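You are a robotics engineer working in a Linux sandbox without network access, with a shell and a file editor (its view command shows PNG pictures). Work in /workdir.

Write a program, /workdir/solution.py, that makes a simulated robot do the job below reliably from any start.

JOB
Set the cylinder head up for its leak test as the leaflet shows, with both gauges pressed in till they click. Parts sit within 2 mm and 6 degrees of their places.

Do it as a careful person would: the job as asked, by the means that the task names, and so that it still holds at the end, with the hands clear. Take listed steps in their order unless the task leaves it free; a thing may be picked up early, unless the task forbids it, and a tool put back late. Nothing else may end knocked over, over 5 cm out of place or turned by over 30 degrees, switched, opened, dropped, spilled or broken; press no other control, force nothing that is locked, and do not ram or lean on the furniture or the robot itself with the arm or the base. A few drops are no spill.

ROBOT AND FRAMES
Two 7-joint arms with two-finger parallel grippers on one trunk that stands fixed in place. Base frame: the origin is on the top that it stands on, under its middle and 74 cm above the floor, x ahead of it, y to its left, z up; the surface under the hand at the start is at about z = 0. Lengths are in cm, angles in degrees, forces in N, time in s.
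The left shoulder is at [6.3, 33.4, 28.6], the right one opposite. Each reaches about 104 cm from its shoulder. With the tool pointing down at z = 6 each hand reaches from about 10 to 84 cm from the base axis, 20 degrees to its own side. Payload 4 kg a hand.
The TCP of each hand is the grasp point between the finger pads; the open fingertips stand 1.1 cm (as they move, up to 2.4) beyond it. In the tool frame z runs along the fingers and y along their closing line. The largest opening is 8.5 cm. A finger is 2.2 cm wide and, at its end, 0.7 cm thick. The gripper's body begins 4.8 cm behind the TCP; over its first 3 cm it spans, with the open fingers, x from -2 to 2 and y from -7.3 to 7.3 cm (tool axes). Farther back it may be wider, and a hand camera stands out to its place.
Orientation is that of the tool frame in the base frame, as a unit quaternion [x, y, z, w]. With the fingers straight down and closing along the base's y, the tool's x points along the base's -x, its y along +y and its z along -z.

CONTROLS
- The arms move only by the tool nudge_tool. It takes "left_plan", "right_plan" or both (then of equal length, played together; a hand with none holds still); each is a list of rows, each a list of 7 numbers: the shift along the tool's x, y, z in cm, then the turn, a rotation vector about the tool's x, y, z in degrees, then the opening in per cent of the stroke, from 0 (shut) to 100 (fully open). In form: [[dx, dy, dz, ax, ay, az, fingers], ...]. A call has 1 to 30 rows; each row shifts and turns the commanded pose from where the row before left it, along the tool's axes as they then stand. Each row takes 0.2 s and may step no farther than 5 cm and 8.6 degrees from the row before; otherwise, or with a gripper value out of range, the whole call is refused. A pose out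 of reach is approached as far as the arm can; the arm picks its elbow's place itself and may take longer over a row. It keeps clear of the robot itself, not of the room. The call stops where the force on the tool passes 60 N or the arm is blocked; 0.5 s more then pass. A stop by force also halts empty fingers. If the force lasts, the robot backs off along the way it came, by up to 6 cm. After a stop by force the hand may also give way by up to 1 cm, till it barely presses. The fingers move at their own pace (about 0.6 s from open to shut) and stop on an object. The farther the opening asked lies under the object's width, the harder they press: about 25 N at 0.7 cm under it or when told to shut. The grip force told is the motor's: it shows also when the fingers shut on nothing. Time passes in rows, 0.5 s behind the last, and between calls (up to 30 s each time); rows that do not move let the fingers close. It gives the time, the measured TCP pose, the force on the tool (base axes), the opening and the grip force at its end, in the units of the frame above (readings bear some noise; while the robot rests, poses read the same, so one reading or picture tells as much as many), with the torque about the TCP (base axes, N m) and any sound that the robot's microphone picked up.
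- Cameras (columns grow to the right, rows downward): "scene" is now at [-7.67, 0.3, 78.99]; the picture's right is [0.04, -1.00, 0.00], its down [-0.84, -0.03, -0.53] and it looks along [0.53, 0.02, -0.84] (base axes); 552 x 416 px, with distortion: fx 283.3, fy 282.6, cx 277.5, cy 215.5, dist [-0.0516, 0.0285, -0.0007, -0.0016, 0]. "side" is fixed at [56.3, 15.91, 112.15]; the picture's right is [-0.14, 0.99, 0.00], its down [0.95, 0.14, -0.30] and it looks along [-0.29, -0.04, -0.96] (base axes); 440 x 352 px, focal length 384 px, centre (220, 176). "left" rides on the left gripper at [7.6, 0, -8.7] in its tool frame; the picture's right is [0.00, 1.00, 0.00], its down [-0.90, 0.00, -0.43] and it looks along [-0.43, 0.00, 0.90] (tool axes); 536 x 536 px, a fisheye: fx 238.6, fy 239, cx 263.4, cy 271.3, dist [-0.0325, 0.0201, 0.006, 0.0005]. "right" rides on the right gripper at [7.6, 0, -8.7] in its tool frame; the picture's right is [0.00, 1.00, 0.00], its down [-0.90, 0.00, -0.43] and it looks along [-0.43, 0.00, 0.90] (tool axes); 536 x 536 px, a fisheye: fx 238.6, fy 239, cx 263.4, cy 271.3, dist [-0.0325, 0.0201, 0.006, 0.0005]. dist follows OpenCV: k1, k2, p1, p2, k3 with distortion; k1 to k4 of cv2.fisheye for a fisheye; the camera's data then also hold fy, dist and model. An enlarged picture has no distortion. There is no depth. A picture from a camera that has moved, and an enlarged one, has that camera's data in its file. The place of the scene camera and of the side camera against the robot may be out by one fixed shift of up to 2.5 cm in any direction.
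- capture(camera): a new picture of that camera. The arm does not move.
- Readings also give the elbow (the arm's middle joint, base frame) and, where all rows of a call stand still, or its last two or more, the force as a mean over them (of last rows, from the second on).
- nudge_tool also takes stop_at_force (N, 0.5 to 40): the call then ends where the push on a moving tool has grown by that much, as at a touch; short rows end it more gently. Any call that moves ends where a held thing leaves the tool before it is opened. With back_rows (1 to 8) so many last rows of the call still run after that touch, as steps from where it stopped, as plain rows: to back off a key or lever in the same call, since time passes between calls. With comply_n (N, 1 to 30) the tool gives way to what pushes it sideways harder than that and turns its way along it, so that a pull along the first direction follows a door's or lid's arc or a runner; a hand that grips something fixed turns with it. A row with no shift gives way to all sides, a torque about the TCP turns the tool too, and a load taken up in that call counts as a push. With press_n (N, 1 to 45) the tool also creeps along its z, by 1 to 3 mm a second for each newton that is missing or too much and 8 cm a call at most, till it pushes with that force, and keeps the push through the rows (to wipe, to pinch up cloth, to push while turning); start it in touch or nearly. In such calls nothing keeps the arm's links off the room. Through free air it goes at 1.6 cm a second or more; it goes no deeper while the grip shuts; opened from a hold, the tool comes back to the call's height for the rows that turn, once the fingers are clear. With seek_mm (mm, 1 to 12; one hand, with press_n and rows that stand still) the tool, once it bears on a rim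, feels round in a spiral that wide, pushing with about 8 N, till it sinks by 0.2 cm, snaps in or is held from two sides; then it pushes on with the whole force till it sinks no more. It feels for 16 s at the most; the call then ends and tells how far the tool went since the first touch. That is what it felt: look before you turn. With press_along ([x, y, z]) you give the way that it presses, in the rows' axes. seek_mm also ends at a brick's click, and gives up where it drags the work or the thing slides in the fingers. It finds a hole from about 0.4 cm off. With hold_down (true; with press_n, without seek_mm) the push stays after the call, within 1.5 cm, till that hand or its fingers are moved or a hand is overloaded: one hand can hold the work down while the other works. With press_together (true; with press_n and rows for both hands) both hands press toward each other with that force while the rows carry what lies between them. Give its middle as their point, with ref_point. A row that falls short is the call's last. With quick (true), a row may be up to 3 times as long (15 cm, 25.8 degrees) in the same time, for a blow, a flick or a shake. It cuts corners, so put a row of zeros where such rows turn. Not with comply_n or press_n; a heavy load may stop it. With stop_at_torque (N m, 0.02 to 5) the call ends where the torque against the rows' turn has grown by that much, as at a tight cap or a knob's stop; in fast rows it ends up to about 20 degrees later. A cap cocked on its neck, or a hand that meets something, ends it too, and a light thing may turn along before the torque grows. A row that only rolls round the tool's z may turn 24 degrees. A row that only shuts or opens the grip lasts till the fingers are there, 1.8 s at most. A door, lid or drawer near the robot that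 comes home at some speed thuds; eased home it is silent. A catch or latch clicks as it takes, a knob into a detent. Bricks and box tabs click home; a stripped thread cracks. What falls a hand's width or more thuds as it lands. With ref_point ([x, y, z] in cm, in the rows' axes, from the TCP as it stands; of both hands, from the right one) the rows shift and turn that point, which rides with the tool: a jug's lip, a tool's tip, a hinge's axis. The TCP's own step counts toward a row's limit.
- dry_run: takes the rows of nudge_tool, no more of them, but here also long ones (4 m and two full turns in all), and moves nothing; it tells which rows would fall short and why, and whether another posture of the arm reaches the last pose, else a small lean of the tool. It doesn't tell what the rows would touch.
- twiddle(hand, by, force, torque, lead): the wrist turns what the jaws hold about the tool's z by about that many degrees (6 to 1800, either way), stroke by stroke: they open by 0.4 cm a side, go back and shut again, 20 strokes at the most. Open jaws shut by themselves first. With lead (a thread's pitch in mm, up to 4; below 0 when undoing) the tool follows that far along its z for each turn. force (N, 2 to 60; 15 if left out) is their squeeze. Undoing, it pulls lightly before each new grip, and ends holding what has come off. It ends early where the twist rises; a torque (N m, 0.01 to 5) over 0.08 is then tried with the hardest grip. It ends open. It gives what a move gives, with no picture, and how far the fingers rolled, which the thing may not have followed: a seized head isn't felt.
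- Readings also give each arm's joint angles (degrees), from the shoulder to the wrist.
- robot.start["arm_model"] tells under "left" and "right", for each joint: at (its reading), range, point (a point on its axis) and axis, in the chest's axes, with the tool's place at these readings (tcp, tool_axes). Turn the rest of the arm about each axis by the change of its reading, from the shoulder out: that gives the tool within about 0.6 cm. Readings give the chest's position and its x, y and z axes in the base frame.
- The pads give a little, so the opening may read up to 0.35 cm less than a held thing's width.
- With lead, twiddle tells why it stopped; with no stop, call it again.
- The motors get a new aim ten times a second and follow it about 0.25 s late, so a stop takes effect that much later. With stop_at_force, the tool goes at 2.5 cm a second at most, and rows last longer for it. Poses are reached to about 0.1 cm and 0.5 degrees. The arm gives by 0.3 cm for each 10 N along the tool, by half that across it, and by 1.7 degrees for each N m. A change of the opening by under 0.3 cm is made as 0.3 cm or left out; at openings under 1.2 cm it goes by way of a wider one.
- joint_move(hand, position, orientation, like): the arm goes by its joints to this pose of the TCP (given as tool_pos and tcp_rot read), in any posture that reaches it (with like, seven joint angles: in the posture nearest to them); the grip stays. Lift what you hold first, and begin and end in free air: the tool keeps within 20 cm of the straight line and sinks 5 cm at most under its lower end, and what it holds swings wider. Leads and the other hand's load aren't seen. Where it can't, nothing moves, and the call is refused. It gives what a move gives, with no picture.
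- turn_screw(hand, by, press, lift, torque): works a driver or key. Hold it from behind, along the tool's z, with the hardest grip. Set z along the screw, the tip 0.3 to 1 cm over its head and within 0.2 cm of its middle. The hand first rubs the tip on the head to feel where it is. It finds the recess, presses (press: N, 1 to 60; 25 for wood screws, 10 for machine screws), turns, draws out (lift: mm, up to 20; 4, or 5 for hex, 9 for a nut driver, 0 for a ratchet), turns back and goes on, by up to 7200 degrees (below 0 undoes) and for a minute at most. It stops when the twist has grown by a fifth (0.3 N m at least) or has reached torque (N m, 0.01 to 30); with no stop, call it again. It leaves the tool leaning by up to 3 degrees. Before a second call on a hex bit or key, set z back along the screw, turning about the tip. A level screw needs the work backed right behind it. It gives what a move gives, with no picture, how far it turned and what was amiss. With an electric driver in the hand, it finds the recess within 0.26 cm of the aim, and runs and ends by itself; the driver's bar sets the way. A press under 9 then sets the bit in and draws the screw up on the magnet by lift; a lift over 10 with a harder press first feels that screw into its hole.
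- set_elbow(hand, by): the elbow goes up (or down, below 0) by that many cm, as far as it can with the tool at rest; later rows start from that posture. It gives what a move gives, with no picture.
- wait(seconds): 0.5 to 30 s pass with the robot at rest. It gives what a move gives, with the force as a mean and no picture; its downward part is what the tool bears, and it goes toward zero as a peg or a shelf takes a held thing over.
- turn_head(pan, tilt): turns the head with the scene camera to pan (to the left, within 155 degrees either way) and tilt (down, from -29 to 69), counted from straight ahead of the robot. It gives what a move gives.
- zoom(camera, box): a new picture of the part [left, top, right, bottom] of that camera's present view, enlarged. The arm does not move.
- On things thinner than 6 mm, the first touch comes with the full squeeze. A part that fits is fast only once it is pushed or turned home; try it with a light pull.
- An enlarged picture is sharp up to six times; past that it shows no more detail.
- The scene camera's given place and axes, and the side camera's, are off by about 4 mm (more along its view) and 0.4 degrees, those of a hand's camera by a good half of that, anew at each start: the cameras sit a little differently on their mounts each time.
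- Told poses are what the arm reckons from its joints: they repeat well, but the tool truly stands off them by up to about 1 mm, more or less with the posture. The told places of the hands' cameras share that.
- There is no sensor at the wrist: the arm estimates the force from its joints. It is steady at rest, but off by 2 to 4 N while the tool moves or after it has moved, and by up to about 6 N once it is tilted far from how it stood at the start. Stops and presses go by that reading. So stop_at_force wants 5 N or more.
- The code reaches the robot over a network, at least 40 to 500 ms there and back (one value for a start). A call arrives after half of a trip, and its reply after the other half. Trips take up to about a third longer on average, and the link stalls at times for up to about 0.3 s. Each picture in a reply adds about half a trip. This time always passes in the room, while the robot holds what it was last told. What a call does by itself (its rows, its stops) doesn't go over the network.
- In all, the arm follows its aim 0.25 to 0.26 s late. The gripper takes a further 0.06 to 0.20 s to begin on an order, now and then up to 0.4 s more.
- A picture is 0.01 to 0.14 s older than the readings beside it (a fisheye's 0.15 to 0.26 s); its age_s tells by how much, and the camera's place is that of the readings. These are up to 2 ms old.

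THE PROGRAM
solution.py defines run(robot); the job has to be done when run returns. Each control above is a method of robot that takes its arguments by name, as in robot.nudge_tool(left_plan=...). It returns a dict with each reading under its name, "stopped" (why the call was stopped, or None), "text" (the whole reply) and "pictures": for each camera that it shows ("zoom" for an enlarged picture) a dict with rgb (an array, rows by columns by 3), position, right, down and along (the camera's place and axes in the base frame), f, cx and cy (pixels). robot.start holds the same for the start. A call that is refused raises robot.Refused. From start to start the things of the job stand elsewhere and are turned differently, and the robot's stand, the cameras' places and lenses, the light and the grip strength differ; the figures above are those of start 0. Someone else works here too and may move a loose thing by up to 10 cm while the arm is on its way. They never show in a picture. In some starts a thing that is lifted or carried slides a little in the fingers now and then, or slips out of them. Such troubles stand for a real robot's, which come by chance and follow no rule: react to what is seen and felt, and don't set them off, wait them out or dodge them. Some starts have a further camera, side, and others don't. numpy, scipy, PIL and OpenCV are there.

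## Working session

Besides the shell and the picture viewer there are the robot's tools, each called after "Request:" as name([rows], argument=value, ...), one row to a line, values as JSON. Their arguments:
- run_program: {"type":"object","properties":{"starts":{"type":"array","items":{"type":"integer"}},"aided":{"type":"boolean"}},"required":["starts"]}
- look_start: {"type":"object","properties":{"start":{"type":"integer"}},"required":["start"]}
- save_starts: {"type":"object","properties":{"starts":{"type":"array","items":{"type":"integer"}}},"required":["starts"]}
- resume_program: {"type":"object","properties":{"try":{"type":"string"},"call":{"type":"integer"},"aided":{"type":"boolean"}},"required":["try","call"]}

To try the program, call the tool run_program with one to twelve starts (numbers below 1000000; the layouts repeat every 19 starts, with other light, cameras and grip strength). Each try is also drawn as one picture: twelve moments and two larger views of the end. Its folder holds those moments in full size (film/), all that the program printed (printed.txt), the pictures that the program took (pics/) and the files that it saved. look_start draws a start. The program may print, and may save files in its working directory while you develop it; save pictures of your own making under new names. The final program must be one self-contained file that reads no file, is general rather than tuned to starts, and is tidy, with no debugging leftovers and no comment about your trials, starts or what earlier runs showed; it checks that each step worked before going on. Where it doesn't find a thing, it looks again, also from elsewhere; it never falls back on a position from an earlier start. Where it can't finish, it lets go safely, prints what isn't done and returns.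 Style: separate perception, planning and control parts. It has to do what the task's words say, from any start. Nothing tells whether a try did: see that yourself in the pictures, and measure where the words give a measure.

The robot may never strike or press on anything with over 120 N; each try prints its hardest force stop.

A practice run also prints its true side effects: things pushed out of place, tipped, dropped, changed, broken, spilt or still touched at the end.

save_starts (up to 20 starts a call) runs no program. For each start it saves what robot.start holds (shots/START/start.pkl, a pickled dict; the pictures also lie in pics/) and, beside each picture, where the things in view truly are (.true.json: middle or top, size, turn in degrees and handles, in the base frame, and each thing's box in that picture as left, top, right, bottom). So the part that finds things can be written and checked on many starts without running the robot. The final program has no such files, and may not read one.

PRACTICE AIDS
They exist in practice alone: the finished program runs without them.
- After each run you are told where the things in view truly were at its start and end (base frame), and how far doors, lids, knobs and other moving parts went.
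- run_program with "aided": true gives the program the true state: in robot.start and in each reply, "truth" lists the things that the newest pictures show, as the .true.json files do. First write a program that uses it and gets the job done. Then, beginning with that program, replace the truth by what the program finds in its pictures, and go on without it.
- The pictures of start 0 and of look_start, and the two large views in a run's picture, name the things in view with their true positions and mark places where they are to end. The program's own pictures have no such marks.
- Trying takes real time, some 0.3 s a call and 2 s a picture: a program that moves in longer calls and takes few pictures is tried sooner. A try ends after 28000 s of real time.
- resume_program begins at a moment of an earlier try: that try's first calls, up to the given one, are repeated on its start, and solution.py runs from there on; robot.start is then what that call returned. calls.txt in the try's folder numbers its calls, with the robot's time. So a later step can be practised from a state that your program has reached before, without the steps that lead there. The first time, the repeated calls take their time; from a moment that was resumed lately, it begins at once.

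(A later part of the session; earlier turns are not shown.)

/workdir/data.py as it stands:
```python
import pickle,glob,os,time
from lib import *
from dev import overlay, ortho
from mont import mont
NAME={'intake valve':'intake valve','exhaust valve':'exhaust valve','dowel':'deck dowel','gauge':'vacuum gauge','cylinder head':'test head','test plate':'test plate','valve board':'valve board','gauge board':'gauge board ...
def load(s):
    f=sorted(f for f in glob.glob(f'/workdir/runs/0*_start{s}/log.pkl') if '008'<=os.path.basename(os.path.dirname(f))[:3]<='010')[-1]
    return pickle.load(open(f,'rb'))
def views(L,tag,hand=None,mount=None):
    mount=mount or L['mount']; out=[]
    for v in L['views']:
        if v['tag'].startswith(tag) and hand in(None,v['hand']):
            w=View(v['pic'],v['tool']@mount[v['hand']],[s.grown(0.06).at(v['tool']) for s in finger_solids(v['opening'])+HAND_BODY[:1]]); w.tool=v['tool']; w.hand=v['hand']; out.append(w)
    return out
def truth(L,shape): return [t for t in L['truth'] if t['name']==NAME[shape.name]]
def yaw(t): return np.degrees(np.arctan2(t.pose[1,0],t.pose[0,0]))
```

```bash
cd /workdir; cat src/80_scout.py; cat tr.sh rv.py
```

```text
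# =============================================================================
# Control: looking over the bench
# =============================================================================

KINDS = [{INTAKE: 4, EXHAUST: 4}, {PLATE: 1}, {GAUGE: 2}, {DOWEL: 2}]       # shapes that look alike, and how many
BOARDS = {"left": VALVE_BOARD, "right": GAUGE_BOARD}
OUTWARD = {"left": np.array([1, 1, 1]), "right": np.array([1, -1, 1])}     # mirrors what is given for the left
SURVEY_WAYS = [(0, 0, -1), (0.4, 0.1, -1), (0, 0.45, -1), (-0.4, 0, -1), (0, -0.45, -1)]
TOUCH = 8                       # the force at which a move stops that should touch nothing


def hand_for(shape):
    return "left" if shape in SEATS else "right"


class Scout:
    """Looks at the bench with the hands' cameras and keeps what is known of it."""

    def __init__(self, body):
        self.body, self.things, self.placed = body, [], {}
        self.wall = Box((60, -200, -50), (150, 200, 200))
        self.unseen = {"all": Box((20, -60, 0), (75, 70, 28))}       # kept clear till it has been looked at
        self.calibrated, self.parked = set(), {}

    def one(self, shape):
        return next(thing for thing in [*self.placed.values(), *self.things] if thing.shape is shape)

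    def others(self, *parts):
        return [thing for thing in self.things if thing not in parts]

    def loose(self, *shapes):
        shapes = shapes or [shape for kind in KINDS for shape in kind]
        return [thing for thing in self.things if thing.shape in shapes and thing not in self.placed.values()]

    def missing(self, kind):
        return {shape: count - sum(thing.shape is shape for thing in self.things) for shape, count in kind.items()}

    def home(self, place):
        return self.one(place.base).pose @ place.home

    def space(self, hand, without=(), load=np.zeros((0, 3))):
        body, far = self.body, other(hand)
        solids = ([TABLE, MAST, self.wall, *self.unseen.values()] + solids_of(self.others(*without))
                  + body.arms[far].solids(body.posture(far), STROKE))
        points = np.vstack([hand_points(round(body.opening(hand), 1), 0.8), load])
        return Space(body.arms[hand], body.posture(hand), solids, points)

    def aim(self, hand, target, way, distance, roll=None):
        """Points a hand's camera at a target; tells whether it could."""
        self.parked.pop(hand, None)
        poses = look_poses(self.space(hand), self.body.mount[hand], np.asarray(target, float), unit(way), distance, roll)
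        arrived = any(self.body.swing(hand, self.space(hand), tool, posture) for tool, posture in poses[:4])
        if arrived:
            self.body.rest(hand)
        return arrived

    def park(self, hand, watching=False):
        """Takes an idle hand out of the way: high over its side, or to where it sees the head from the side."""
        if self.parked.get(hand) is watching:
            return
        if watching and self.body.opening(hand) < 8:
            self.body.set_opening(hand, STROKE)
        if watching and self.aim(hand, self.one(HEAD).middle + 3 * Z, OUTWARD[hand] * (-0.3, -0.8, -0.5), 36):
            self.parked[hand] = True
        elif self.aim(hand, OUTWARD[hand] * (35, 52, 0), -Z, 52, 0):
            self.parked[hand] = False

    def look(self, hand, target, ways, distance, radius, tiles=1, rolls=None):
        """Views of a place along each of these ways that the hand can manage."""
        return [self.body.view(hand, circle(np.asarray(target, float), radius), tiles)
                for way, roll in zip(ways, rolls or [None] * len(ways)) if self.aim(hand, target, way, distance, roll)]

    def find_fixtures(self):
        """Finds the head, the boards and the leaflet from high above."""
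        body, views = self.body, []
        for hand in HANDS:
            body.slide(hand, (shifted(body.tool(hand), max(0.1, 38 - body.tool(hand)[2, 3]) * Z), 2), force=15)
        regions = {HEAD: ((12, -20), (50, 30)), VALVE_BOARD: ((10, 10), (50, 60)), GAUGE_BOARD: ((10, -55), (50, 0)),
                   LEAFLET: ((40, -20), (78, 40))}
        rounds = ([("right", (33, -28, 0)), ("left", (33, 30, 0)), ("left", (35, 5, 0))],
                  [("right", (28, -15, 0)), ("left", (28, 42, 0)), ("left", (42, 15, 0))])
        for targets in rounds:
            for hand, target in targets:
                if abs(target[1]) < 20:
                    self.park(other(hand))
                views += self.look(hand, target, [-Z], 48, 36, 2, [0])
            found = []
            for shape, (low, high) in regions.items():
                found.append(find_fixture(views, shape, low, high, found[:1]))
            if min(thing.score for thing in found) > 0.5:
                break
        if found[0].score < 0.4:
            raise Trouble("the cylinder head was not found")
        self.things = found
        x, y, _ = found[0].middle
        self.wall = Box((x + 39, -200, -50), (150, 200, 200))
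        self.unseen = {"left": Box((8, y + 14, 0), (60, y + 55, 9.5)), "right": Box((8, y - 55, 0), (60, y - 14, 7))}

    def calibrate(self, hand):
        """Finds how a hand's camera sits on its mount, and with it the head's exact pose."""
        self.park(other(hand))
        head = self.one(HEAD)
        views = self.look(hand, head.middle, [-Z, (0.35, 0, -1), -Z, (-0.2, 0, -1)], 23, 14, 1, [-60, 0, 60, 0])
        if len(views) < 3:
            raise Trouble(f"the {hand} camera cannot get a look at the head")
        fix, seen = calibrate(views, head)
        if seen.score < 0.4:
            raise Trouble("the head does not show clearly", head.middle)
        self.body.mount[hand] = self.body.mount[hand] @ fix
        head.pose = seen.pose
        self.body.metal[hand] = deck_colour(views, head)
        self.calibrated.add(hand)

    def follow(self, views, board):
        """Finds a board anew, in case it has been moved."""
        seen = find_fixture(views, board.shape, board.middle - 11, board.middle + 11, [self.one(HEAD)])
        if seen.score > 0.5:
            board.pose = seen.pose

    def survey(self, hand, middle, reach):
        """Looks at a place from five sides, and finds anew what stands there."""
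        self.make_room(hand, middle)
        views = self.look(hand, middle, SURVEY_WAYS, 14 + 0.9 * reach, reach, 2 if reach > 14 else 1)
        if len(views) < 3:
            return False
        for board in map(self.one, HOLES):
            if norm((board.middle - middle)[:2]) < max(reach - 12, 4):
                self.follow(views, board)
        for part in self.loose():
            if norm((part.middle - middle)[:2]) < reach - 2:
                seen = refit(views, (part.shape,), part.pose, self.others(part))
                part.pose = settled(seen, self.things)
                if seen.score < SURE - 0.1:
                    self.things.remove(part)
        for kind in KINDS:
            due = hand_for(list(kind)[0]) == hand or hand_for(list(kind)[0]) not in self.unseen
            if due and sum(self.missing(kind).values()) > 0:
                self.things += find_parts(views, self.missing(kind), middle, reach, self.things)
        self.sort_valves()
        return True

    def sort_valves(self):
        """Where there are too many valves of one kind and too few of the other, takes the least sure for that."""
        for shape, twin in TWIN.items():
            while self.missing(KINDS[0])[shape] < 0 < self.missing(KINDS[0])[twin]:
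                part = min(self.loose(shape), key=lambda part: part.margin)
                part.shape, part.margin = twin, -part.margin

    def make_room(self, hand, target):
        """Parks the other hand as near to the head as the work at a target allows."""
        own_side = ((target - self.one(HEAD).middle) * OUTWARD[hand])[1] > -13
        self.park(other(hand), bool(own_side))

    def survey_side(self, hand):
        if self.survey(hand, self.one(BOARDS[hand]).middle * (1, 1, 0), 24):
            self.unseen.pop(hand, None)

    def hiding_places(self, side):
        """The places around a side's board that its survey shows least well."""
        middle = self.one(BOARDS[side]).middle * (1, 1, 0)
        return [middle + OUTWARD[side] * offset for offset in ((-12, -8, 0), (-12, 10, 0), (11, 12, 0), (11, -10, 0))]

    def first_look(self, side):
        """Finds the parts that stand on one side of the head."""
        self.survey_side(side)
        for middle in self.hiding_places(side):
            if any(count > 0 for kind in KINDS for shape, count in self.missing(kind).items() if hand_for(shape) == side):
                self.survey(side, middle, 15)

    def look_around(self, hand, where):
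        """Looks again where something went wrong."""
        head, board = self.one(HEAD), self.one(BOARDS[hand])
        if where[2] > DECK - 2 and head.solids()[0].distance(where * (1, 1, 0) + Z) < 4:
            self.survey(hand, head.middle, 16)
        elif norm((where - board.middle)[:2]) < 16:
            self.survey_side(hand)
        else:
            self.survey(hand, where * (1, 1, 0), 16)

    def search(self, shape):
        """Looks all over the bench, with each hand in turn, till a loose part of that shape is found."""
        side, head = hand_for(shape), self.one(HEAD).middle
        places = ([(self.one(BOARDS[side]).middle * (1, 1, 0), 24), (head, 16)]
                  + [(middle, 15) for middle in self.hiding_places(side)]
                  + [(head * (1, 1, 0) + OUTWARD[side] * offset, 16) for offset in
                     ((-14, 0, 0), (14, 0, 0), (0, 15, 0), (0, -15, 0), (0, 50, 0), (26, 32, 0))]
                  + [(self.one(BOARDS[other(side)]).middle * (1, 1, 0), 24)])
        for hand in (side, other(side)):
            for middle, reach in places:
                if not self.loose(shape):
                    self.survey(hand, middle, reach)
        return self.loose(shape)

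    def both_views(self, hand, base, points, screens):
        """Views of a place from the working hand and from the watching one, both set right by the base under it."""
        self.body.rest(hand)
        cameras = [hand] + [other(hand)] * bool(self.parked.get(other(hand)))
        screens = screens + [solid.grown(0.3) for part in self.placed.values() if part is not base for solid in part.solids()]
        own, *watching = [register(self.body.view(camera, points, margin=1.0 + 2 * (camera != hand)), base, screens)
                          for camera in cameras]
        return [own[0]] + [view for view, score in watching if score > FAINT]

    def inspect(self, hand, place, way):
        """The part at a place as a look from above shows it; None where there is none."""
        home, head, base = self.home(place), self.one(HEAD), self.one(place.base)
        top = carry(home, place.shape.middle) * (1, 1, 0) + (DECK + 2 * (place.base is PLATE)) * Z
        radius = 14 if place.shape is PLATE else 5
        self.make_room(hand, head.middle)
        if not self.aim(hand, top, way, 15 + radius):
            raise Trouble(f"the {hand} camera cannot get a look at the head")
        views = self.both_views(hand, base, circle(top, radius), [])
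        casting = block(6.5, 12.5, 0, (SEAT if place.shape in SEATS else DECK) - 0.05, head.pose)
        seen = in_place(views, place.shape, home, place.entry + 0.2, [casting] if base is head else screens_of([base]))
        return seen if seen.score > 0.5 and norm((seen.pose - home)[:2, 3]) < 0.4 else None

#!/bin/bash
# condensed trace: tr.sh dir [from_time to_time] [all]
awk -v a=${2:-0} -v b=${3:-99999} '$1+0>=a && $1+0<=b' runs/$1/trace.txt | { if [ -z "$4" ]; then grep -vE '^ *[0-9.]+ +(nudge|joint) .*(rows|dq) [0-9]+ *$' | grep -vE 'FILL|CONFIRM|TAKE'; else cat; fi; } | sed -E 's/ +/ /g; s/\[ /[/g; s/ \]/]/g; s/ valve//' | cut -c1-${W:-200}
from data import *
SH={s.name:s for s in(HEAD,LEAFLET,VALVE_BOARD,GAUGE_BOARD,INTAKE,EXHAUST,DOWEL,GAUGE,PLATE)}
np.set_printoptions(precision=2,suppress=True,linewidth=200)
def sol(L): return [{'Box':Box,'Cylinder':Cylinder}[t](a,b,w) for t,a,b,w in L]
def getview(d,n,camera=None,robot=None):
    D=pickle.load(open(f'/workdir/runs/{d}/v{n:03d}.pkl','rb')); v=View(D['pic'],D['camera'] if camera is None else camera,sol(D['robot'] if robot is None else robot),D.get('metal',200.)); v.tool=D['tool']; v.opening=D['opening']; v.hand=D['hand']; return v
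def rec(d,kind,n):
    R=pickle.load(open(f'/workdir/runs/{d}/{kind}{n:03d}.pkl','rb'))
    R['views']=[getview(d,*(x if isinstance(x,tuple) else (x,))) for x in R['views']]
    if 'shape' in R: R['shape']=SH[R['shape']]
    if 'things' in R: R['things']=[Thing(SH[k],P) for k,P in R['things']]
    if 'screens' in R: R['screens']=sol(R['screens'])
    return R
def state(d,last=-1):
    D=pickle.load(open(sorted(glob.glob(f'/workdir/runs/{d}/c[0-9]*.pkl'))[last],'rb')); D['things']=[Thing(SH[k],P) for k,P in D['things']]; return D
def rect(v,P,x,y,z,half,k=60):
    g=np.arange(-half,half,1/k)+.5/k; U,V=np.meshgrid(g,g); im=sample(v.rgb,v.project(carry(P,np.stack([x+U,y-V,z+0*U],-1).reshape(-1,3))).reshape(len(g),len(g),2)).astype(np.uint8).copy()
    def px(a,b): return (int(round(((a-x)+half)*k*16)),int(round((half-(b-y))*k*16)))
    return im,px
def show(v,things,size=470):
    im=v.picture['rgb'].copy(); s=size/max(im.shape); im=cv2.resize(im,None,fx=s,fy=s)
    for t in things:
        _,px,_,_,_,vis=trace(v,t.shape,t.pose[None],list(v.robot))
        for u in px[vis]: cv2.circle(im,tuple(np.round(((u+.5)*s-.5)*16).astype(int)),14,(0,255,0) if isinstance(t.shape,Turned) else (255,0,255),-1,cv2.LINE_AA,4)
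    return im
```

```bash
cd /workdir; sed -n 128,200p src/20_models.py; cat src/60_grips.py
```

```text
              + [ring(x, y, BOSS_TOP, r, polarity, 30, 2) for x, y in BOSSES for r, polarity in ((1.05, 1), (0.635, -1))]
              + [ring(0, y, 0.08, r, polarity, 30, 3) for y in (-5.5, 5.5) for r, polarity in ((5.12, -1), (4.76, 1))]
              + [ring(x, y, 1.0, 0.645, 0, 12) for x, y in DOWEL_HOLES],
              covers=[HANDLE.grown(-0.15)], middle=1.0)

VALVE_BOARD = Rigid("valve board", [block(6, 10.5, 0, 3.4)], [rectangle(6, 10.5, 3.4, 0, 0.6, range(4))], middle=3.4)
GAUGE_BOARD = Rigid("gauge board", [block(10.5, 13.5, 0, 1.4)], [rectangle(10.5, 13.5, 1.4, 0, 0.8, range(4))],
                    middle=1.4)
HOLES = {VALVE_BOARD: [(x, y, 0.4) for x in (-3, 3) for y in (-7.8, -2.6, 2.6, 7.8)],
         GAUGE_BOARD: [(-7 * side, y * side, 0.4) for side in (1, -1) for y in (10, 5.5, -1, -8.5)]}

# The leaflet leans back like an easel and faces -x.
LEAFLET = Rigid("leaflet", [block(9.7, 21, 0, 0.5), Box((0, -21, 0), (9, 21, 30.5), pose((-9.6, 0, 0), turn(Y, 29.2)))],
                [polygon([(-9.5, 21, 0.1), (-9.5, -21, 0.1), (5.3, -21, 26.5), (5.3, 21, 26.5)], 0, 1.0, (0, 1, 0, 2))])


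def lying_pose(shape):
    """The pose of a turned shape that lies along x, with its middle over the origin."""
    rise = (shape.radius - 0.265) / 8.5 if shape in SEATS else 0.0
    height = 0.265 + rise * shape.length / 2 if shape in SEATS else shape.radius
    return pose(height * Z, frame((np.sqrt(1 - rise ** 2), 0, rise), Z)) @ pose(-shape.middle)


@dataclass(eq=False)
class Thing:
    shape: object
    pose: np.ndarray
    score: float = 0.0          # how well the pictures bear it out
    margin: float = 1.0         # how much likelier its shape is than the one that looks like it

    @property
    def middle(self):
        return carry(self.pose, self.shape.middle)

    @property
    def axis(self):
        return self.pose[:3, 2]

    def solids(self, opaque=False):
        """Its solids, or only those that cannot be seen through."""
        return [solid.at(self.pose) for solid in self.shape.solids if not opaque or solid is not CLEAR_SHEET]


def solids_of(things):
    return [solid for thing in things for solid in thing.solids()]


# The hand, in the tool's frame.
STROKE, PAD_LENGTH, PAD_HALF = 8.5, 3.75, 1.1


def fingertip(opening):
    """How far the fingertips stand beyond the TCP; they swing on links as they open."""
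    return np.sqrt(5.71 ** 2 - (opening / 2 - 0.49) ** 2) - 3.28


def finger_solids(opening):
    inner, tip = opening / 2, fingertip(opening)
    knuckle = np.array([0, inner + 2.7, tip - 4.4])
    link = np.array([0, 5.8 + 0.13 * opening, tip - 8.8 - 0.15 * opening]) - knuckle
    finger = [Box((-PAD_HALF, inner, tip - PAD_LENGTH), (PAD_HALF, inner + 0.7, tip)),
              Box((-0.75, inner + 0.7, tip - PAD_LENGTH), (0.75, inner + 1.25, tip - 0.6)),
              Box((-1.5, inner, tip - 5.5), (1.5, inner + 2.9, tip - PAD_LENGTH + 0.15)),
              block(1.4, 0.8, -0.6, norm(link) + 0.6, pose(knuckle, frame(link, X)))]
    return finger + [solid.at(pose(rotation=turn(Z, 180))) for solid in finger]


PALM = block(2.0, 3.2, -7, -4.4)
HAND_BODY = [PALM, block(2.0, 4.4, -10.3, -6.5), cylinder(3.9, -17, -10.2),
             Box((-6, -1.6, -12.5), (-3.2, 1.6, -8.5)), Box((6, -1.6, -12.1), (10.1, 1.6, -8.4)),
             Box((3.5, -4.8, -17.4), (8.3, 4.8, -14.3))]



# =============================================================================
# Planning: where each part belongs, and how to take it and put it down
# =============================================================================

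@dataclass(eq=False)
class Place:
    """Where a part belongs; heights count up from where it is home."""
    shape: object
    base: object            # the shape that it sits on
    home: np.ndarray        # its pose in that shape's frame
    clear: float            # the height at which it is clear of the base
    entry: float            # the height at which it meets its hole
    short: float            # the height from which it may be let go
    play: float             # how far off the middle its hole still catches it
    feel: float             # the force on the way in that counts as being blocked
    push: float             # the force that it is pushed home with


PLACES = ([Place(shape, HEAD, pose((x, y, 1.6)), 9.0, GUIDE - 1.6, 4.2, 0.3, 8, 8) for shape in SEATS for x, y in SEATS[shape]]
          + [Place(DOWEL, HEAD, pose((x, y, DECK - 1.0)), 1.0, 1.0, 0.3, 0.15, 14, 16) for x, y in DOWEL_HOLES]
          + [Place(PLATE, HEAD, pose(DECK * Z), 1.6, 1.6, 0.0, 0.15, 12, 16)]
          + [Place(GAUGE, PLATE, pose((x, y, BOSS_TOP - 1.4)), 1.4, 1.4, 0.0, 0.2, 14, 30) for x, y in BOSSES])

HOVER = 3.0                 # how far over a place the straight moves begin


@dataclass(eq=False)
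class Grip:
    """A way to hold a shape: the tool's pose in the shape's frame, and the width between the pads."""
    tool: np.ndarray
    width: float
    cost: float = 0.0
    firm: bool = True       # fit to put the part in its place; the others only serve to set it aside


def grips(shape, low, high, width, heights, pitches, bites, cost=0.0, firm=True):
    """Grips across the part of a shape between two heights, leaning by each pitch from its axis."""
    line_ = np.linspace(low * Z, high * Z, 27)
    others = [solid for solid in shape.solids if solid.high[1] > width / 2 + 0.1]
    for height, pitch, bite, side in grid(heights, pitches, bites, (0, -0.5, 0.5)):
        tool = pose(height * Z, turn(Y, 180 + pitch)) @ pose((side, 0, bite - fingertip(width)))
        x, _, z = carry(inverse(tool), line_).T
        inside = np.minimum(PAD_HALF - np.abs(x), fingertip(width) - z)
        touch = np.mean(inside > 0.1) * (high - low)
        way_in = tool @ pose(-np.outer((0, 0.5, 1, 2, 3), Z))
        free = min(clearance(carry(way_in, hand_points(width + 0.6)), others).min(),
                   clearance(carry(tool, hand_points(width)), others).min())
        if free > 0.25 and inside.max() > 0.22 and touch > min(0.8, 0.9 * (high - low)):
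            blind = max(0, 35 - abs(pitch - 45)) if shape in SEATS and firm else 0
            yield Grip(tool, width, cost + 0.008 * abs(pitch) + 0.04 * blind + 0.2 * abs(side)
                       + max(0, 0.8 - inside.max()), firm)


def pinches(shape, bite, sides):
    """Grips from the side on the two end faces of a turned shape's widest section."""
    radius, low, high = shape.sections[-1]
    for way, side, spin in grid((1, -1), either_way(sides), (0, 7.5)):
        place = (radius - bite + fingertip(high - low), side, (low + high) / 2)
        tool = pose(rotation=turn(Z, spin)) @ pose(place, frame(-X, way * Y))
        yield Grip(tool, high - low, 1.5 + 0.6 * side ** 2, firm=False)


def either_way(values):
    return sorted({sign * value for value in values for sign in (1, -1)}, key=abs)


@functools.lru_cache(None)
def grips_of(shape):
    steep, flat = either_way(range(0, 76, 15)), either_way(range(45, 136, 15))
    if shape is PLATE:
        return list(grips(shape, 1.5, 4.5, 2.0, [3.4], either_way((0, 15, 30)), [1.2]))
    if shape is GAUGE:
        return [*grips(shape, 2.6, 4.4, 4.16, [3.6], steep, (0.5, 0.9)), *pinches(shape, 1.1, (0, 0.7)),
                *grips(shape, 2.6, 4.4, 4.16, [3.4], either_way((90, 120, 135, 150)), [0.7], firm=False)]
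    if shape is DOWEL:
        return [*grips(shape, 0.13, 2.47, 1.16, (1.7, 2.1), steep + [-85, 85], (0.1, 0.22, 0.35)),
                *pinches(shape, 0.9, (0, 0.5, 0.85))]
    return [*grips(shape, 8.5, 8.8, 2 * shape.radius, [8.65], steep, (0.5, 0.9)),
            *grips(shape, 0.5, 7.3, 0.53, (6.6, 5.5, 4.2, 2.8), flat, [0.4], firm=False),
            *pinches(shape, 0.5, (0, 0.6, 1.0, 1.35))]


def spins(shape):
    """The turns that leave a shape as it is."""
    turns = pose(rotation=turn(Z, (0, 180) if shape is PLATE else np.arange(0, 360, 15)))
    return np.vstack([turns, turns @ pose(shape.length * Z, turn(X, 180))]) if shape is DOWEL else turns


def levelled(shape, where):
    """The same pose of a turned shape, with its y level."""
    return where if shape is PLATE else pose(where[:3, 3], frame(where[:3, 2], Z + 0.001 * X))


def release_width(grip):
    return grip.width + (1.0 if grip.firm else 1.6)


@dataclass
class Put:
    """The part's pose when home, the height over that at which it is let go, and where the way in begins."""
    home: np.ndarray
    short: float
    hover: np.ndarray
    posture: np.ndarray
    cost: float


def plan_puts(space, shape, grip, homes, clear, most_short, lean=93):
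    """Ways to put a held part down at one of some poses with the tool leaning by no more than that, the best first."""
    homes = (homes[:, None] @ spins(shape)).reshape(-1, 4, 4)
    tools = homes @ grip.tool
    keep = (angle(tools[:, :3, 2], -Z) < lean) & (np.abs(tools[:, 2, 1]) < 0.4) & space.arm.reaches(tools)
    homes, tools, points = homes[keep], tools[keep], hand_points(release_width(grip), 0.8)
    shorts = np.full(len(tools), np.inf)
    for short in spread(0, most_short, 0.3):
        unsolved = np.flatnonzero(np.isinf(shorts))
        if len(unsolved):
            shorts[unsolved[space.gaps(shifted(tools[unsolved], short * Z), points, 1.0) > 0.25]] = short
    found = []
    for home, tool, short in zip(homes, tools, shorts):
        way = [shifted(tool, (clear + HOVER) * Z), shifted(tool, min(short, most_short) * Z)]
        postures, costs = space.best_postures(way) if np.isfinite(short) else ([], [])
        if len(costs) and space.gaps(way[0], points) > 1.5:
            room = space.gaps(way[1], hand_points(0, 0.8)[-200:], 3.0)
            found.append(Put(home, short, way[0], postures[0, 0],
                             costs[0] + 0.5 * short / (most_short + 0.1) + 0.2 * (3 - room)))
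    return sorted(found, key=lambda put: put.cost)[:5]


def plan_insertions(space, place, home, grip):
    return plan_puts(space, place.shape, grip, home[None], place.clear, place.short) if grip.firm else []


def plan_set_downs(space, part, grip, around):
    """Ways to lay a part on a free spot of the bench near a place; the plate goes back to where it was."""
    shape = part.shape
    if shape is PLATE:
        return plan_puts(space, shape, grip, part.pose[None], 1.0, 0.6)
    spots = grid(spread(-21, 21, 3), spread(-21, 21, 3), [0]) + around * (1, 1, 0)
    spots = spots[(norm(spots - around) < 21) & (spots[:, 0] > 20)]
    room = clearance(spots + Z, [solid for solid in space.solids if solid is not TABLE] + [space.arm.column], 11)
    cramp = np.maximum(36 - norm((spots - space.arm.shoulder)[:, :2]), 0)
    order = np.argsort(0.1 * norm(spots - part.middle) + cramp - room)
    stands = grip.firm and shape not in SEATS
    resting = pose()[None] if stands else pose(rotation=turn(Z, np.arange(0, 360, 45))) @ lying_pose(shape)
    for spot_ in spots[order[room[order] > shape.length / 2 + 2]][:12:3]:
        puts = plan_puts(space, shape, grip, pose(spot_) @ resting, 1.5, 0.9, 93 if stands else 62)
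        if puts:
            return puts
    return []


@dataclass
class Pick:
    """How to take a part: the tool's pose at it, the opening on the way in and the way out."""
    part: Thing
    grip: Grip
    tool: np.ndarray
    opening: float
    standoff: np.ndarray
    lift: np.ndarray
    posture: np.ndarray
    cost: float


def distance_between(a, b):
    return clearance(carry(a.pose, skin_of(a.shape, 0.3)), b.solids(), 20).min()


def burdens(part, loose, things):
    """The loose parts that lie on this one."""
    def lies_on(thing):
        skin = carry(thing.pose, skin_of(thing.shape, 0.3))
        gaps = clearance(skin, part.solids())
        return gaps.min() < 0.3 and clearance(skin[gaps.argmin()] + 0.5 * Z, part.solids()) > gaps.min() + 0.3

    return [thing for thing in loose if thing is not part and hole_of(thing, things) is None and lies_on(thing)]


def holds(space, part, grips_, failed):
    """The grips on a part for which the hand has room, as (cost, grip, tool, opening), the best first."""
    found = []
    for grip in grips_:
        tools = levelled(part.shape, part.pose) @ spins(part.shape) @ grip.tool
        tools = tools[(tools[:, 2, 2] < -0.35) & (np.abs(tools[:, 2, 1]) < 0.6) & space.arm.reaches(tools)]
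        shut = space.gaps(tools, hand_points(grip.width), 1.0)
        tools, shut = tools[shut > 0.08], shut[shut > 0.08]
        for play in (0.8, 0.3):
            points = hand_points(grip.width + 2 * play)
            gaps = np.min([shut] + [space.gaps(tools @ pose(-back * Z), points, 1.0) for back in (0, 1.5, 3.5)], 0)
            costs = (grip.cost + 1.5 * (0.8 - np.minimum(gaps, 0.8)) + 0.3 / (gaps + 0.2) + (0.8 - play)
                     + 0.5 * (1 + tools[:, 2, 2]) + np.abs(tools[:, 2, 1])
                     + sum(2 * np.exp(-norm((tools - tool)[:, :3].reshape(-1, 12)) ** 2) for tool in failed))
            found += [(cost, grip, tool, grip.width + 2 * play) for cost, tool in zip(costs[gaps > 0.08], tools[gaps > 0.08])]
            tools, shut = tools[gaps < 0.6], shut[gaps < 0.6]
    return sorted(found, key=lambda entry: entry[0])


def way_in(space, tool, opening):
    """The nearest pose in free air from which the hand can go straight on to a part."""
    tools = tool @ pose(np.outer(np.arange(0, 14.1, 1.0), -Z))
    gaps = space.gaps(tools, hand_points(opening, 0.8), 2.0)
    free = 6 + np.flatnonzero(gaps[6:] > 1.6)
    return tools[free[0]] if len(free) and gaps[3:free[0]].min() > 0.1 else None


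def way_out(space, part, tool, width, overhangs):
    """The shortest straight lift that takes a held part into free air past the solids that may overhang it."""
    skin = carry(inverse(tool) @ part.pose, skin_of(part.shape))
    upright = part.axis[2] > 0.99
    for way in [Z] if upright else unit([Z, Z - tool[:3, 2], *(Z + 0.7 * turn(Z, np.arange(0, 360, 45)) @ X)]):
        lengths = np.arange(0, 16.1, 1.0)
        tools = shifted(tool, np.outer(lengths, way))
        fingers = space.gaps(tools, hand_points(width, 0.8), 3.0)
        rub = clearance(carry(tools, skin), overhangs, 1.0).min(1)
        free = np.flatnonzero((np.minimum(fingers, space.gaps(tools, skin, 3.0)) > 2.4) & (lengths > 3))
        if len(free) and fingers[:free[0]].min() > 0.05 and rub[:free[0]].min() > min(rub[0], 0.1) - 0.15:
            return lengths[free[0]] * way
    return None


def plan_picks(space, part, grips_, overhangs, puts, failed, enough=6):
    """Ways to take a part, the best first; `puts` gives the ways to put it down from a grip."""
    found, put_cost = [], functools.lru_cache(None)(lambda grip: min([put.cost for put in puts(grip)] + [np.inf]))
    for cost, grip, tool, opening in holds(space, part, grips_, failed):
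        if len(found) >= enough and cost > found[0].cost - 1.0 or len(found) >= 3 * enough:
            break
        standoff = way_in(space, tool, opening) if len(space.best_postures([tool])[1]) else None
        if standoff is None:
            continue
        lift = way_out(space, part, tool, grip.width, overhangs) if np.isfinite(put_cost(grip)) else None
        postures, costs = ([], []) if lift is None else space.best_postures([standoff, tool, shifted(tool, lift)])
        if len(costs):
            found.append(Pick(part, grip, tool, opening, standoff, lift, postures[0, 0], cost + costs[0] + put_cost(grip)))
            found.sort(key=lambda pick: pick.cost)
    return found
```

```bash
cd /workdir; cat src/50_arms.py; W=190 ./tr.sh 018_start0 700 870
```

```text
# =============================================================================
# Planning: arm postures and free paths
# =============================================================================

HANDS = ("left", "right")
FREE_AIR = 1.8                      # the least gap that a move by the joints keeps
MAST = cylinder(4.5, 0, 85, pose((0, 0, 0), turn(Y, -4)))
TABLE = Box((-200, -200, -50), (200, 200, 0))


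def other(hand):
    return HANDS[hand == "left"]


@functools.lru_cache(None)
def hand_points(opening, step=0.4):
    """Points on the hand's surface, closer together on the fingers than on the body."""
    fingers = [solid.skin(step * (1 if i % 4 < 2 else 2)) for i, solid in enumerate(finger_solids(opening))]
    return np.vstack(fingers + [solid.skin(max(3 * step, 2.0)) for solid in HAND_BODY])


@functools.lru_cache(None)
def skin_of(shape, step=0.6):
    return np.vstack([solid.skin(step) for solid in shape.solids])


def euler_zyz(rotation):
    """Both sets of z-y-z angles of a stack of rotations."""
    first = np.stack([np.arctan2(rotation[..., 1, 2], rotation[..., 0, 2]),
                      np.arccos(np.clip(rotation[..., 2, 2], -1, 1)),
                      np.arctan2(rotation[..., 2, 1], -rotation[..., 2, 0])], -1)
    return first, first * (1, -1, 1) + (np.pi, 0, np.pi)


class Arm:
    """One arm's kinematics, and its links as balls along the lines between its joints."""

    SWIVELS = np.radians(np.arange(-105, 106, 15))
    LINKS = ((1, 3, 5.8), (3, 5, 5.0), (5, 6, 4.4))     # from joint, to joint, radius

    def __init__(self, start, hand):
        model, chest = start["arm_model"][hand], pose(start["chest position"], np.transpose(start["chest axes"]))
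        points = carry(chest, np.vstack([model["point"], model["tcp"]]))
        axes = unit(np.vstack([model["axis"], model["tool_axes"]])) @ chest[:3, :3].T
        for i, reading in enumerate(model["at"]):
            back = turn(axes[i], -reading)
            points[i + 1:] = (points[i + 1:] - points[i]) @ back.T + points[i]
            axes[i + 1:] = axes[i + 1:] @ back.T
        self.points, self.axes, self.tool_axes = points, axes[:7], axes[7:].T
        self.low, self.high = np.transpose(model["range"])
        self.shoulder = np.array([*points[0, :2], points[1, 2]])
        self.lengths = np.diff(points[[1, 3, 5, 7], 2])
        self.column = cylinder(4.9, 0, self.shoulder[2] + 4, pose(self.shoulder * (1, 1, 0)))

    def chain(self, postures):
        """The joints' places and the tool's pose for each of a stack of postures."""
        postures = np.atleast_2d(postures)
        rotation, places = np.eye(3), [np.tile(self.points[0], (len(postures), 1))]
        for i in range(7):
            rotation = rotation @ turn(self.axes[i], postures[:, i])
            places.append(places[-1] + rotation @ (self.points[i + 1] - self.points[i]))
        return np.stack(places, 1), pose(places[-1], rotation @ self.tool_axes)

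    def reaches(self, tools):
        span = norm(tools[..., :3, 3] - self.lengths[2] * tools[..., :3, 2] - self.shoulder)
        return (span > 26.0) & (span < 71.5)

    def postures(self, tools):
        """The postures (K x N x 7) that pass through N nearby tool poses inside the joints' ranges."""
        if not self.reaches(tools).all():
            return np.zeros((0, len(tools), 7))
        upper, fore, last = self.lengths
        to_wrist = tools[:, :3, 3] - last * tools[:, :3, 2] - self.shoulder
        span, way = norm(to_wrist)[:, None], unit(to_wrist)
        bend = np.arccos((span ** 2 - upper ** 2 - fore ** 2) / (2 * upper * fore))
        along = (upper ** 2 - fore ** 2 + span ** 2) / (2 * span)
        up, swivel = unit(Z - way[:, 2:] * way), self.SWIVELS[:, None, None]
        out = np.cos(swivel) * up + np.sin(swivel) * np.cross(way, up)
        elbow = along * way + np.sqrt(upper ** 2 - along ** 2) * out
        upper_axes = frame(elbow, to_wrist - elbow)
        wrist = np.swapaxes(upper_axes @ turn(Y, np.degrees(bend[:, 0])), -1, -2) @ tools[:, :3, :3] @ self.tool_axes.T
        bend = np.broadcast_to(bend, elbow.shape[:2] + (1,))
        angles = np.vstack([np.concatenate([a, bend, b], -1) for a in euler_zyz(upper_axes) for b in euler_zyz(wrist)])
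        angles = (np.degrees(angles) * np.sign(self.axes.sum(1)) + 180) % 360 - 180
        inside = (self.room(angles) > (9, 6, 9, 1, 9, 5, 9)).all((1, 2))
        return angles[inside & (np.abs(np.diff(angles, axis=1)) < 50).all((1, 2))]

    def room(self, postures):
        return np.minimum(postures - self.low, self.high - postures)

    def exact(self, posture, tool):
        """The posture near a rough one that puts the tool just at a pose."""
        for _ in range(6):
            tools = self.chain(np.vstack([posture, posture + 0.01 * np.eye(7)]))[1]
            error = np.hstack([tools[:, :3, 3] - tool[:3, 3], 0.3 * rotvec(tools[:, :3, :3] @ tool[:3, :3].T)])
            slope = (error[1:] - error[0]).T / 0.01
            posture = posture - slope.T @ np.linalg.solve(slope @ slope.T + 1e-4 * np.eye(6), error[0])
        return posture

    def link_gaps(self, postures, solids):
        """The gap between the links and the nearest solid in each posture."""
        joints, share = self.chain(postures)[0], np.linspace(0, 1, 9)[:, None, None]
        gaps = [clearance(joints[:, a] + share * (joints[:, b] - joints[:, a]), solids, 14).min(0) - radius
                for a, b, radius in self.LINKS]
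        own = clearance(joints[:, 5:7], [self.column], 14).min(1) - 5.2
        return np.min(gaps + [own, (clearance(joints[:, [3, 5]], solids, 14) - (7, 5.6)).min(1)], 0)

    def solids(self, posture, opening):
        joints, tools = self.chain(posture)
        links = [cylinder(radius + 1.0, -5, norm(joints[0, b] - joints[0, a]) + 5,
                          pose(joints[0, a], frame(joints[0, b] - joints[0, a]))) for a, b, radius in self.LINKS]
        return links + [self.column] + [solid.grown(1.5).at(tools[0]) for solid in HAND_BODY + finger_solids(opening)]


class Space:
    """Where one arm may go, with the points of its hand and of what that holds."""

    def __init__(self, arm, posture, solids, points):
        self.arm, self.posture, self.solids, self.points = arm, np.array(posture), solids, points

    def gaps(self, tools, points=None, enough=4.0):
        points = self.points if points is None else points
        return clearance(carry(tools, points), self.solids + [self.arm.column], enough).min(-1)

    def best_postures(self, tools, since=None):
        """The clear postures through these tool poses, the handiest first, with their costs."""
        postures = self.arm.postures(np.array(tools))
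        if not len(postures):
            return postures, np.zeros(0)
        flat = postures.reshape(-1, 7)
        gaps = self.arm.link_gaps(flat, self.solids).reshape(len(postures), -1).min(1)
        elbows = self.arm.chain(postures[:, 0])[0][:, 3, 2]
        travel = np.abs(postures[:, 0] - (self.posture if since is None else since))
        cramp = np.maximum(np.array([30, 20, 30, 8, 30, 20, 30]) - self.arm.room(postures).min(1), 0).sum(1)
        twist = np.maximum(np.abs(postures[:, 0, [0, 2, 4]]) - 70, 0).sum(1)
        costs = (0.015 * twist + 0.004 * travel.max(1) + 0.001 * travel.sum(1) + 0.03 * cramp + 0.2 * np.maximum(5 - gaps, 0)
                 + 0.03 * np.maximum(62 - elbows, 0) + 0.003 * np.abs(np.diff(postures, axis=1)).sum((1, 2)))
        order = [i for i in np.argsort(costs) if gaps[i] > 1.0]
        return postures[order], costs[order]

    def margins(self, postures):
        tools = self.arm.chain(postures)[1]
        return np.minimum(self.gaps(tools), self.arm.link_gaps(postures, self.solids) + 1.0)

    def is_free(self, start, end, least):
        """Whether the straight way by the joints keeps clear, the more so the farther from its ends."""
        share = spread(0, 1, 2.5 / max(np.abs(end - start).max(), 2.5))[:, None]
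        postures = start + share * (end - start)
        wanted = np.minimum(least + 0.03 * np.abs(end - start).max() * np.minimum(share, 1 - share)[:, 0], 3.0)
        return all((self.margins(postures[i::4]) > wanted[i::4]).all() for i in (2, 0, 1, 3) if len(postures) > i)

    def path(self, goal):
        """Postures that lead to a goal by straight, free ways; None where none is found."""
        least = min(FREE_AIR, 0.8 * self.margins(np.array([self.posture, goal])).min())
        if least < 0.2:
            return None
        if self.is_free(self.posture, goal, least):
            return self.straightened([self.posture, goal])
        random, trees = np.random.default_rng(0), [[[self.posture]], [[goal]]]
        for attempt in range(300):
            via = self.posture + random.uniform(-0.1, 1.1) * (goal - self.posture)
            via = np.clip(via + random.normal(size=7) * (12 + attempt / 5), self.arm.low + 10, self.arm.high - 10)
            if self.margins(via[None])[0] < 3:
                continue
            ways = []
            for tree in trees:
                nearest = sorted(tree, key=lambda way: len(way) * 30 + np.abs(way[-1] - via).max())[:3]
                way = next((way + [via] for way in nearest if self.is_free(way[-1], via, least)), None)
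                if way:
                    tree.append(way)
                    ways.append(way)
            if len(ways) == 2:
                return self.straightened(ways[0] + ways[1][-2::-1])
        return None

    def straightened(self, way):
        """The way's later postures, with more between where the tool would swing wide or dip."""
        result = []
        for start, end in zip(way, way[1:]):
            share = np.linspace(0, 1, 13)[:, None]
            places = self.arm.chain(start + share * (end - start))[1][:, :3, 3]
            wide = norm(places - places[0] - share * (places[-1] - places[0])).max() > 15
            if wide or places[:, 2].min() < places[[0, -1], 2].min() - 3.5:
                result += self.straightened([start, (start + end) / 2, end])
            else:
                result.append(end)
        return result


def look_poses(space, mount, target, way, distance, roll=None):
    """Tool poses and postures from which the camera sees a target along about that way, the best first."""
    found = []
    for lean, further in ((0, 0), (10, 0), (0, 6), (20, 3), (30, 8)):
        for about in np.arange(0, 360, 60 if lean else 360):
            along = frame(way) @ turn(Z, about) @ turn(X, lean) @ Z
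            rolls = np.arange(0, 360, 30.0)
            rotations = frame(along, -X) @ turn(Z, rolls)
            tools = pose(target - (distance + further) * along - rotations @ mount[:3, 3], rotations)
            for tool, turned, free in zip(tools, rolls, space.gaps(tools) > 3):
                off = 0 if roll is None else abs((turned - roll + 180) % 360 - 180)
                postures, costs = space.best_postures([tool]) if free and off < 50 else ([], [])
                if len(costs):
                    found.append((costs[0] + 0.02 * off, tool, postures[0, 0]))
        if len(found) > 1:
            break
    return [entry[1:] for entry in sorted(found, key=lambda entry: entry[0])]

 709.4 spot v 67l 68l 69l 70l 71l 72l intake 0.91 [52.42 42.62 0.96] d [0.08 0.01 -0.] 1.0
 720.9 in_hand v 73l 0.78 tip [52.5 38.25 4.3] d [-0.01 0.02 0.01] turn 0.1 lean 81.1 | reg t0.0
 720.9 INSERT intake | call 353 real 455
 733.5 in_hand v 74l 75r 0.71 tip [34.76 12.43 13.7] d [-0.13 -0.11 0.12] turn 0.6 lean 0.3 | reg 0.49 [0.08 0.07 0.01] 0.66 [-0.11 0.29 0.01] t0.1
 737.8 in_hand v 76l 77r 0.83 tip [34.54 12.47 11.3] d [0. -0.02 0.02] turn 0.2 lean 0.2 | reg 0.44 [0.07 0.07 0.] 0.61 [-0.1 0.28 0.01] t0.0
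 747.9 in_hand v 78l 0.72 tip [33.11 11.32 3.9] d [-1.28 -1.21 0.31] turn 6.7 lean 6.9 | reg t0.3
 754.9 in_hand v 79l 80r 0.79 tip [34.56 12.54 11.33] d [0.06 0.03 -0.01] turn 0.3 lean 0.4 | reg 0.48 [0.04 0.1 0.] 0.73 [-0.11 0.29 0.01] t0.1
 765.0 in_hand v 81l 0.78 tip [33.39 11.76 1.85] d [-1.03 -0.81 -1.69] turn 2.0 lean 2.2 | reg t4.9
 773.4 in_hand v 82l 83r 0.84 tip [34.53 12.61 11.22] d [-0.06 -0.06 0.01] turn 0.2 lean 0.3 | reg 0.46 [0.07 0.1 -0.] 0.63 [-0.11 0.28 0.01] t0.0
 779.1 nudge l [36.03 13.78 17.51] F [1. -2. -1.] op 3.15 rows 29 stopped in row 18 (left hand): the force on the tool changed by as much as was asked; the commanded pose now l 
 783.6 in_hand v 84l 85r 0.78 tip [34.84 12.65 11.28] d [0.08 0.08 -0.02] turn 0.6 lean 0.5 | reg 0.56 [0.01 0.1 0.01] 0.65 [-0.11 0.29 0.01] t0.1
 793.8 in_hand v 86l 0.80 tip [33.4 11.64 1.83] d [-1.02 -0.9 -1.67] turn 1.6 lean 1.4 | reg t4.0
 802.3 in_hand v 87l 88r 0.81 tip [34.39 12.68 11.25] d [0.12 0.07 0.01] turn 0.7 lean 0.7 | reg 0.57 [0.03 0.1 0.01] 0.62 [-0.1 0.28 0.01] t0.0
 812.6 in_hand v 89l 0.76 tip [34.59 12.68 2.16] d [-0.01 0. -1.46] turn 1.1 lean 1.1 | reg t1.5
 822.5 in_hand v 90l 91r 0.79 tip [34.63 12.67 11.25] d [-0.21 -0.24 0.01] turn 1.5 lean 1.5 | reg 0.49 [0.08 0.1 -0.] 0.66 [-0.11 0.29 0.01] t0.1
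 828.2 nudge l [35.48 13.47 17.53] F [0. -3. -0.] op 3.15 rows 30 stopped in row 18 (left hand): the force on the tool changed by as much as was asked; the commanded pose now l 
 834.0 in_hand v 92l 93r 0.84 tip [34.46 12.28 11.26] d [0.02 0. 0.] turn 0.1 lean 0.3 | reg 0.47 [0.1 0.08 -0.] 0.71 [-0.11 0.29 0.01] t0.1
 839.3 nudge l [35.52 13.96 17.52] F [1. -0. 0.] op 3.15 rows 29 stopped in row 16 (left hand): the force on the tool changed by as much as was asked; the commanded pose now l 
 843.8 in_hand v 94l 95r 0.82 tip [34.49 12.91 11.24] d [0.04 0.03 -0.] turn 0.1 lean 0.1 | reg 0.51 [0.05 0.11 0.] 0.57 [-0.1 0.28 0.01] t0.0
 849.6 nudge l [35.87 13.37 17.51] F [1. -2. -1.] op 3.15 rows 30 stopped in row 19 (left hand): the force on the tool changed by as much as was asked; the commanded pose now l 
 851.6 !! TROUBLE the intake does not go in
 853.6 PUT_DOWN | call 423 real 540
 860.2 joint l [48.83 38.97 7.94] F [2. 1. -1.] op 0.0 dq 2 stopped (left hand): the held thing left the tool; the commanded pose is now the measured one 
 860.2 !! TROUBLE the left arm was stopped: stopped (left hand): the held thing left the tool; the commanded pose is now the measured one
 860.2 !! TROUBLE the intake slipped out
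 860.2 SURVEY left [34.03 33.92 0.] 24 | call 425 real 543
```

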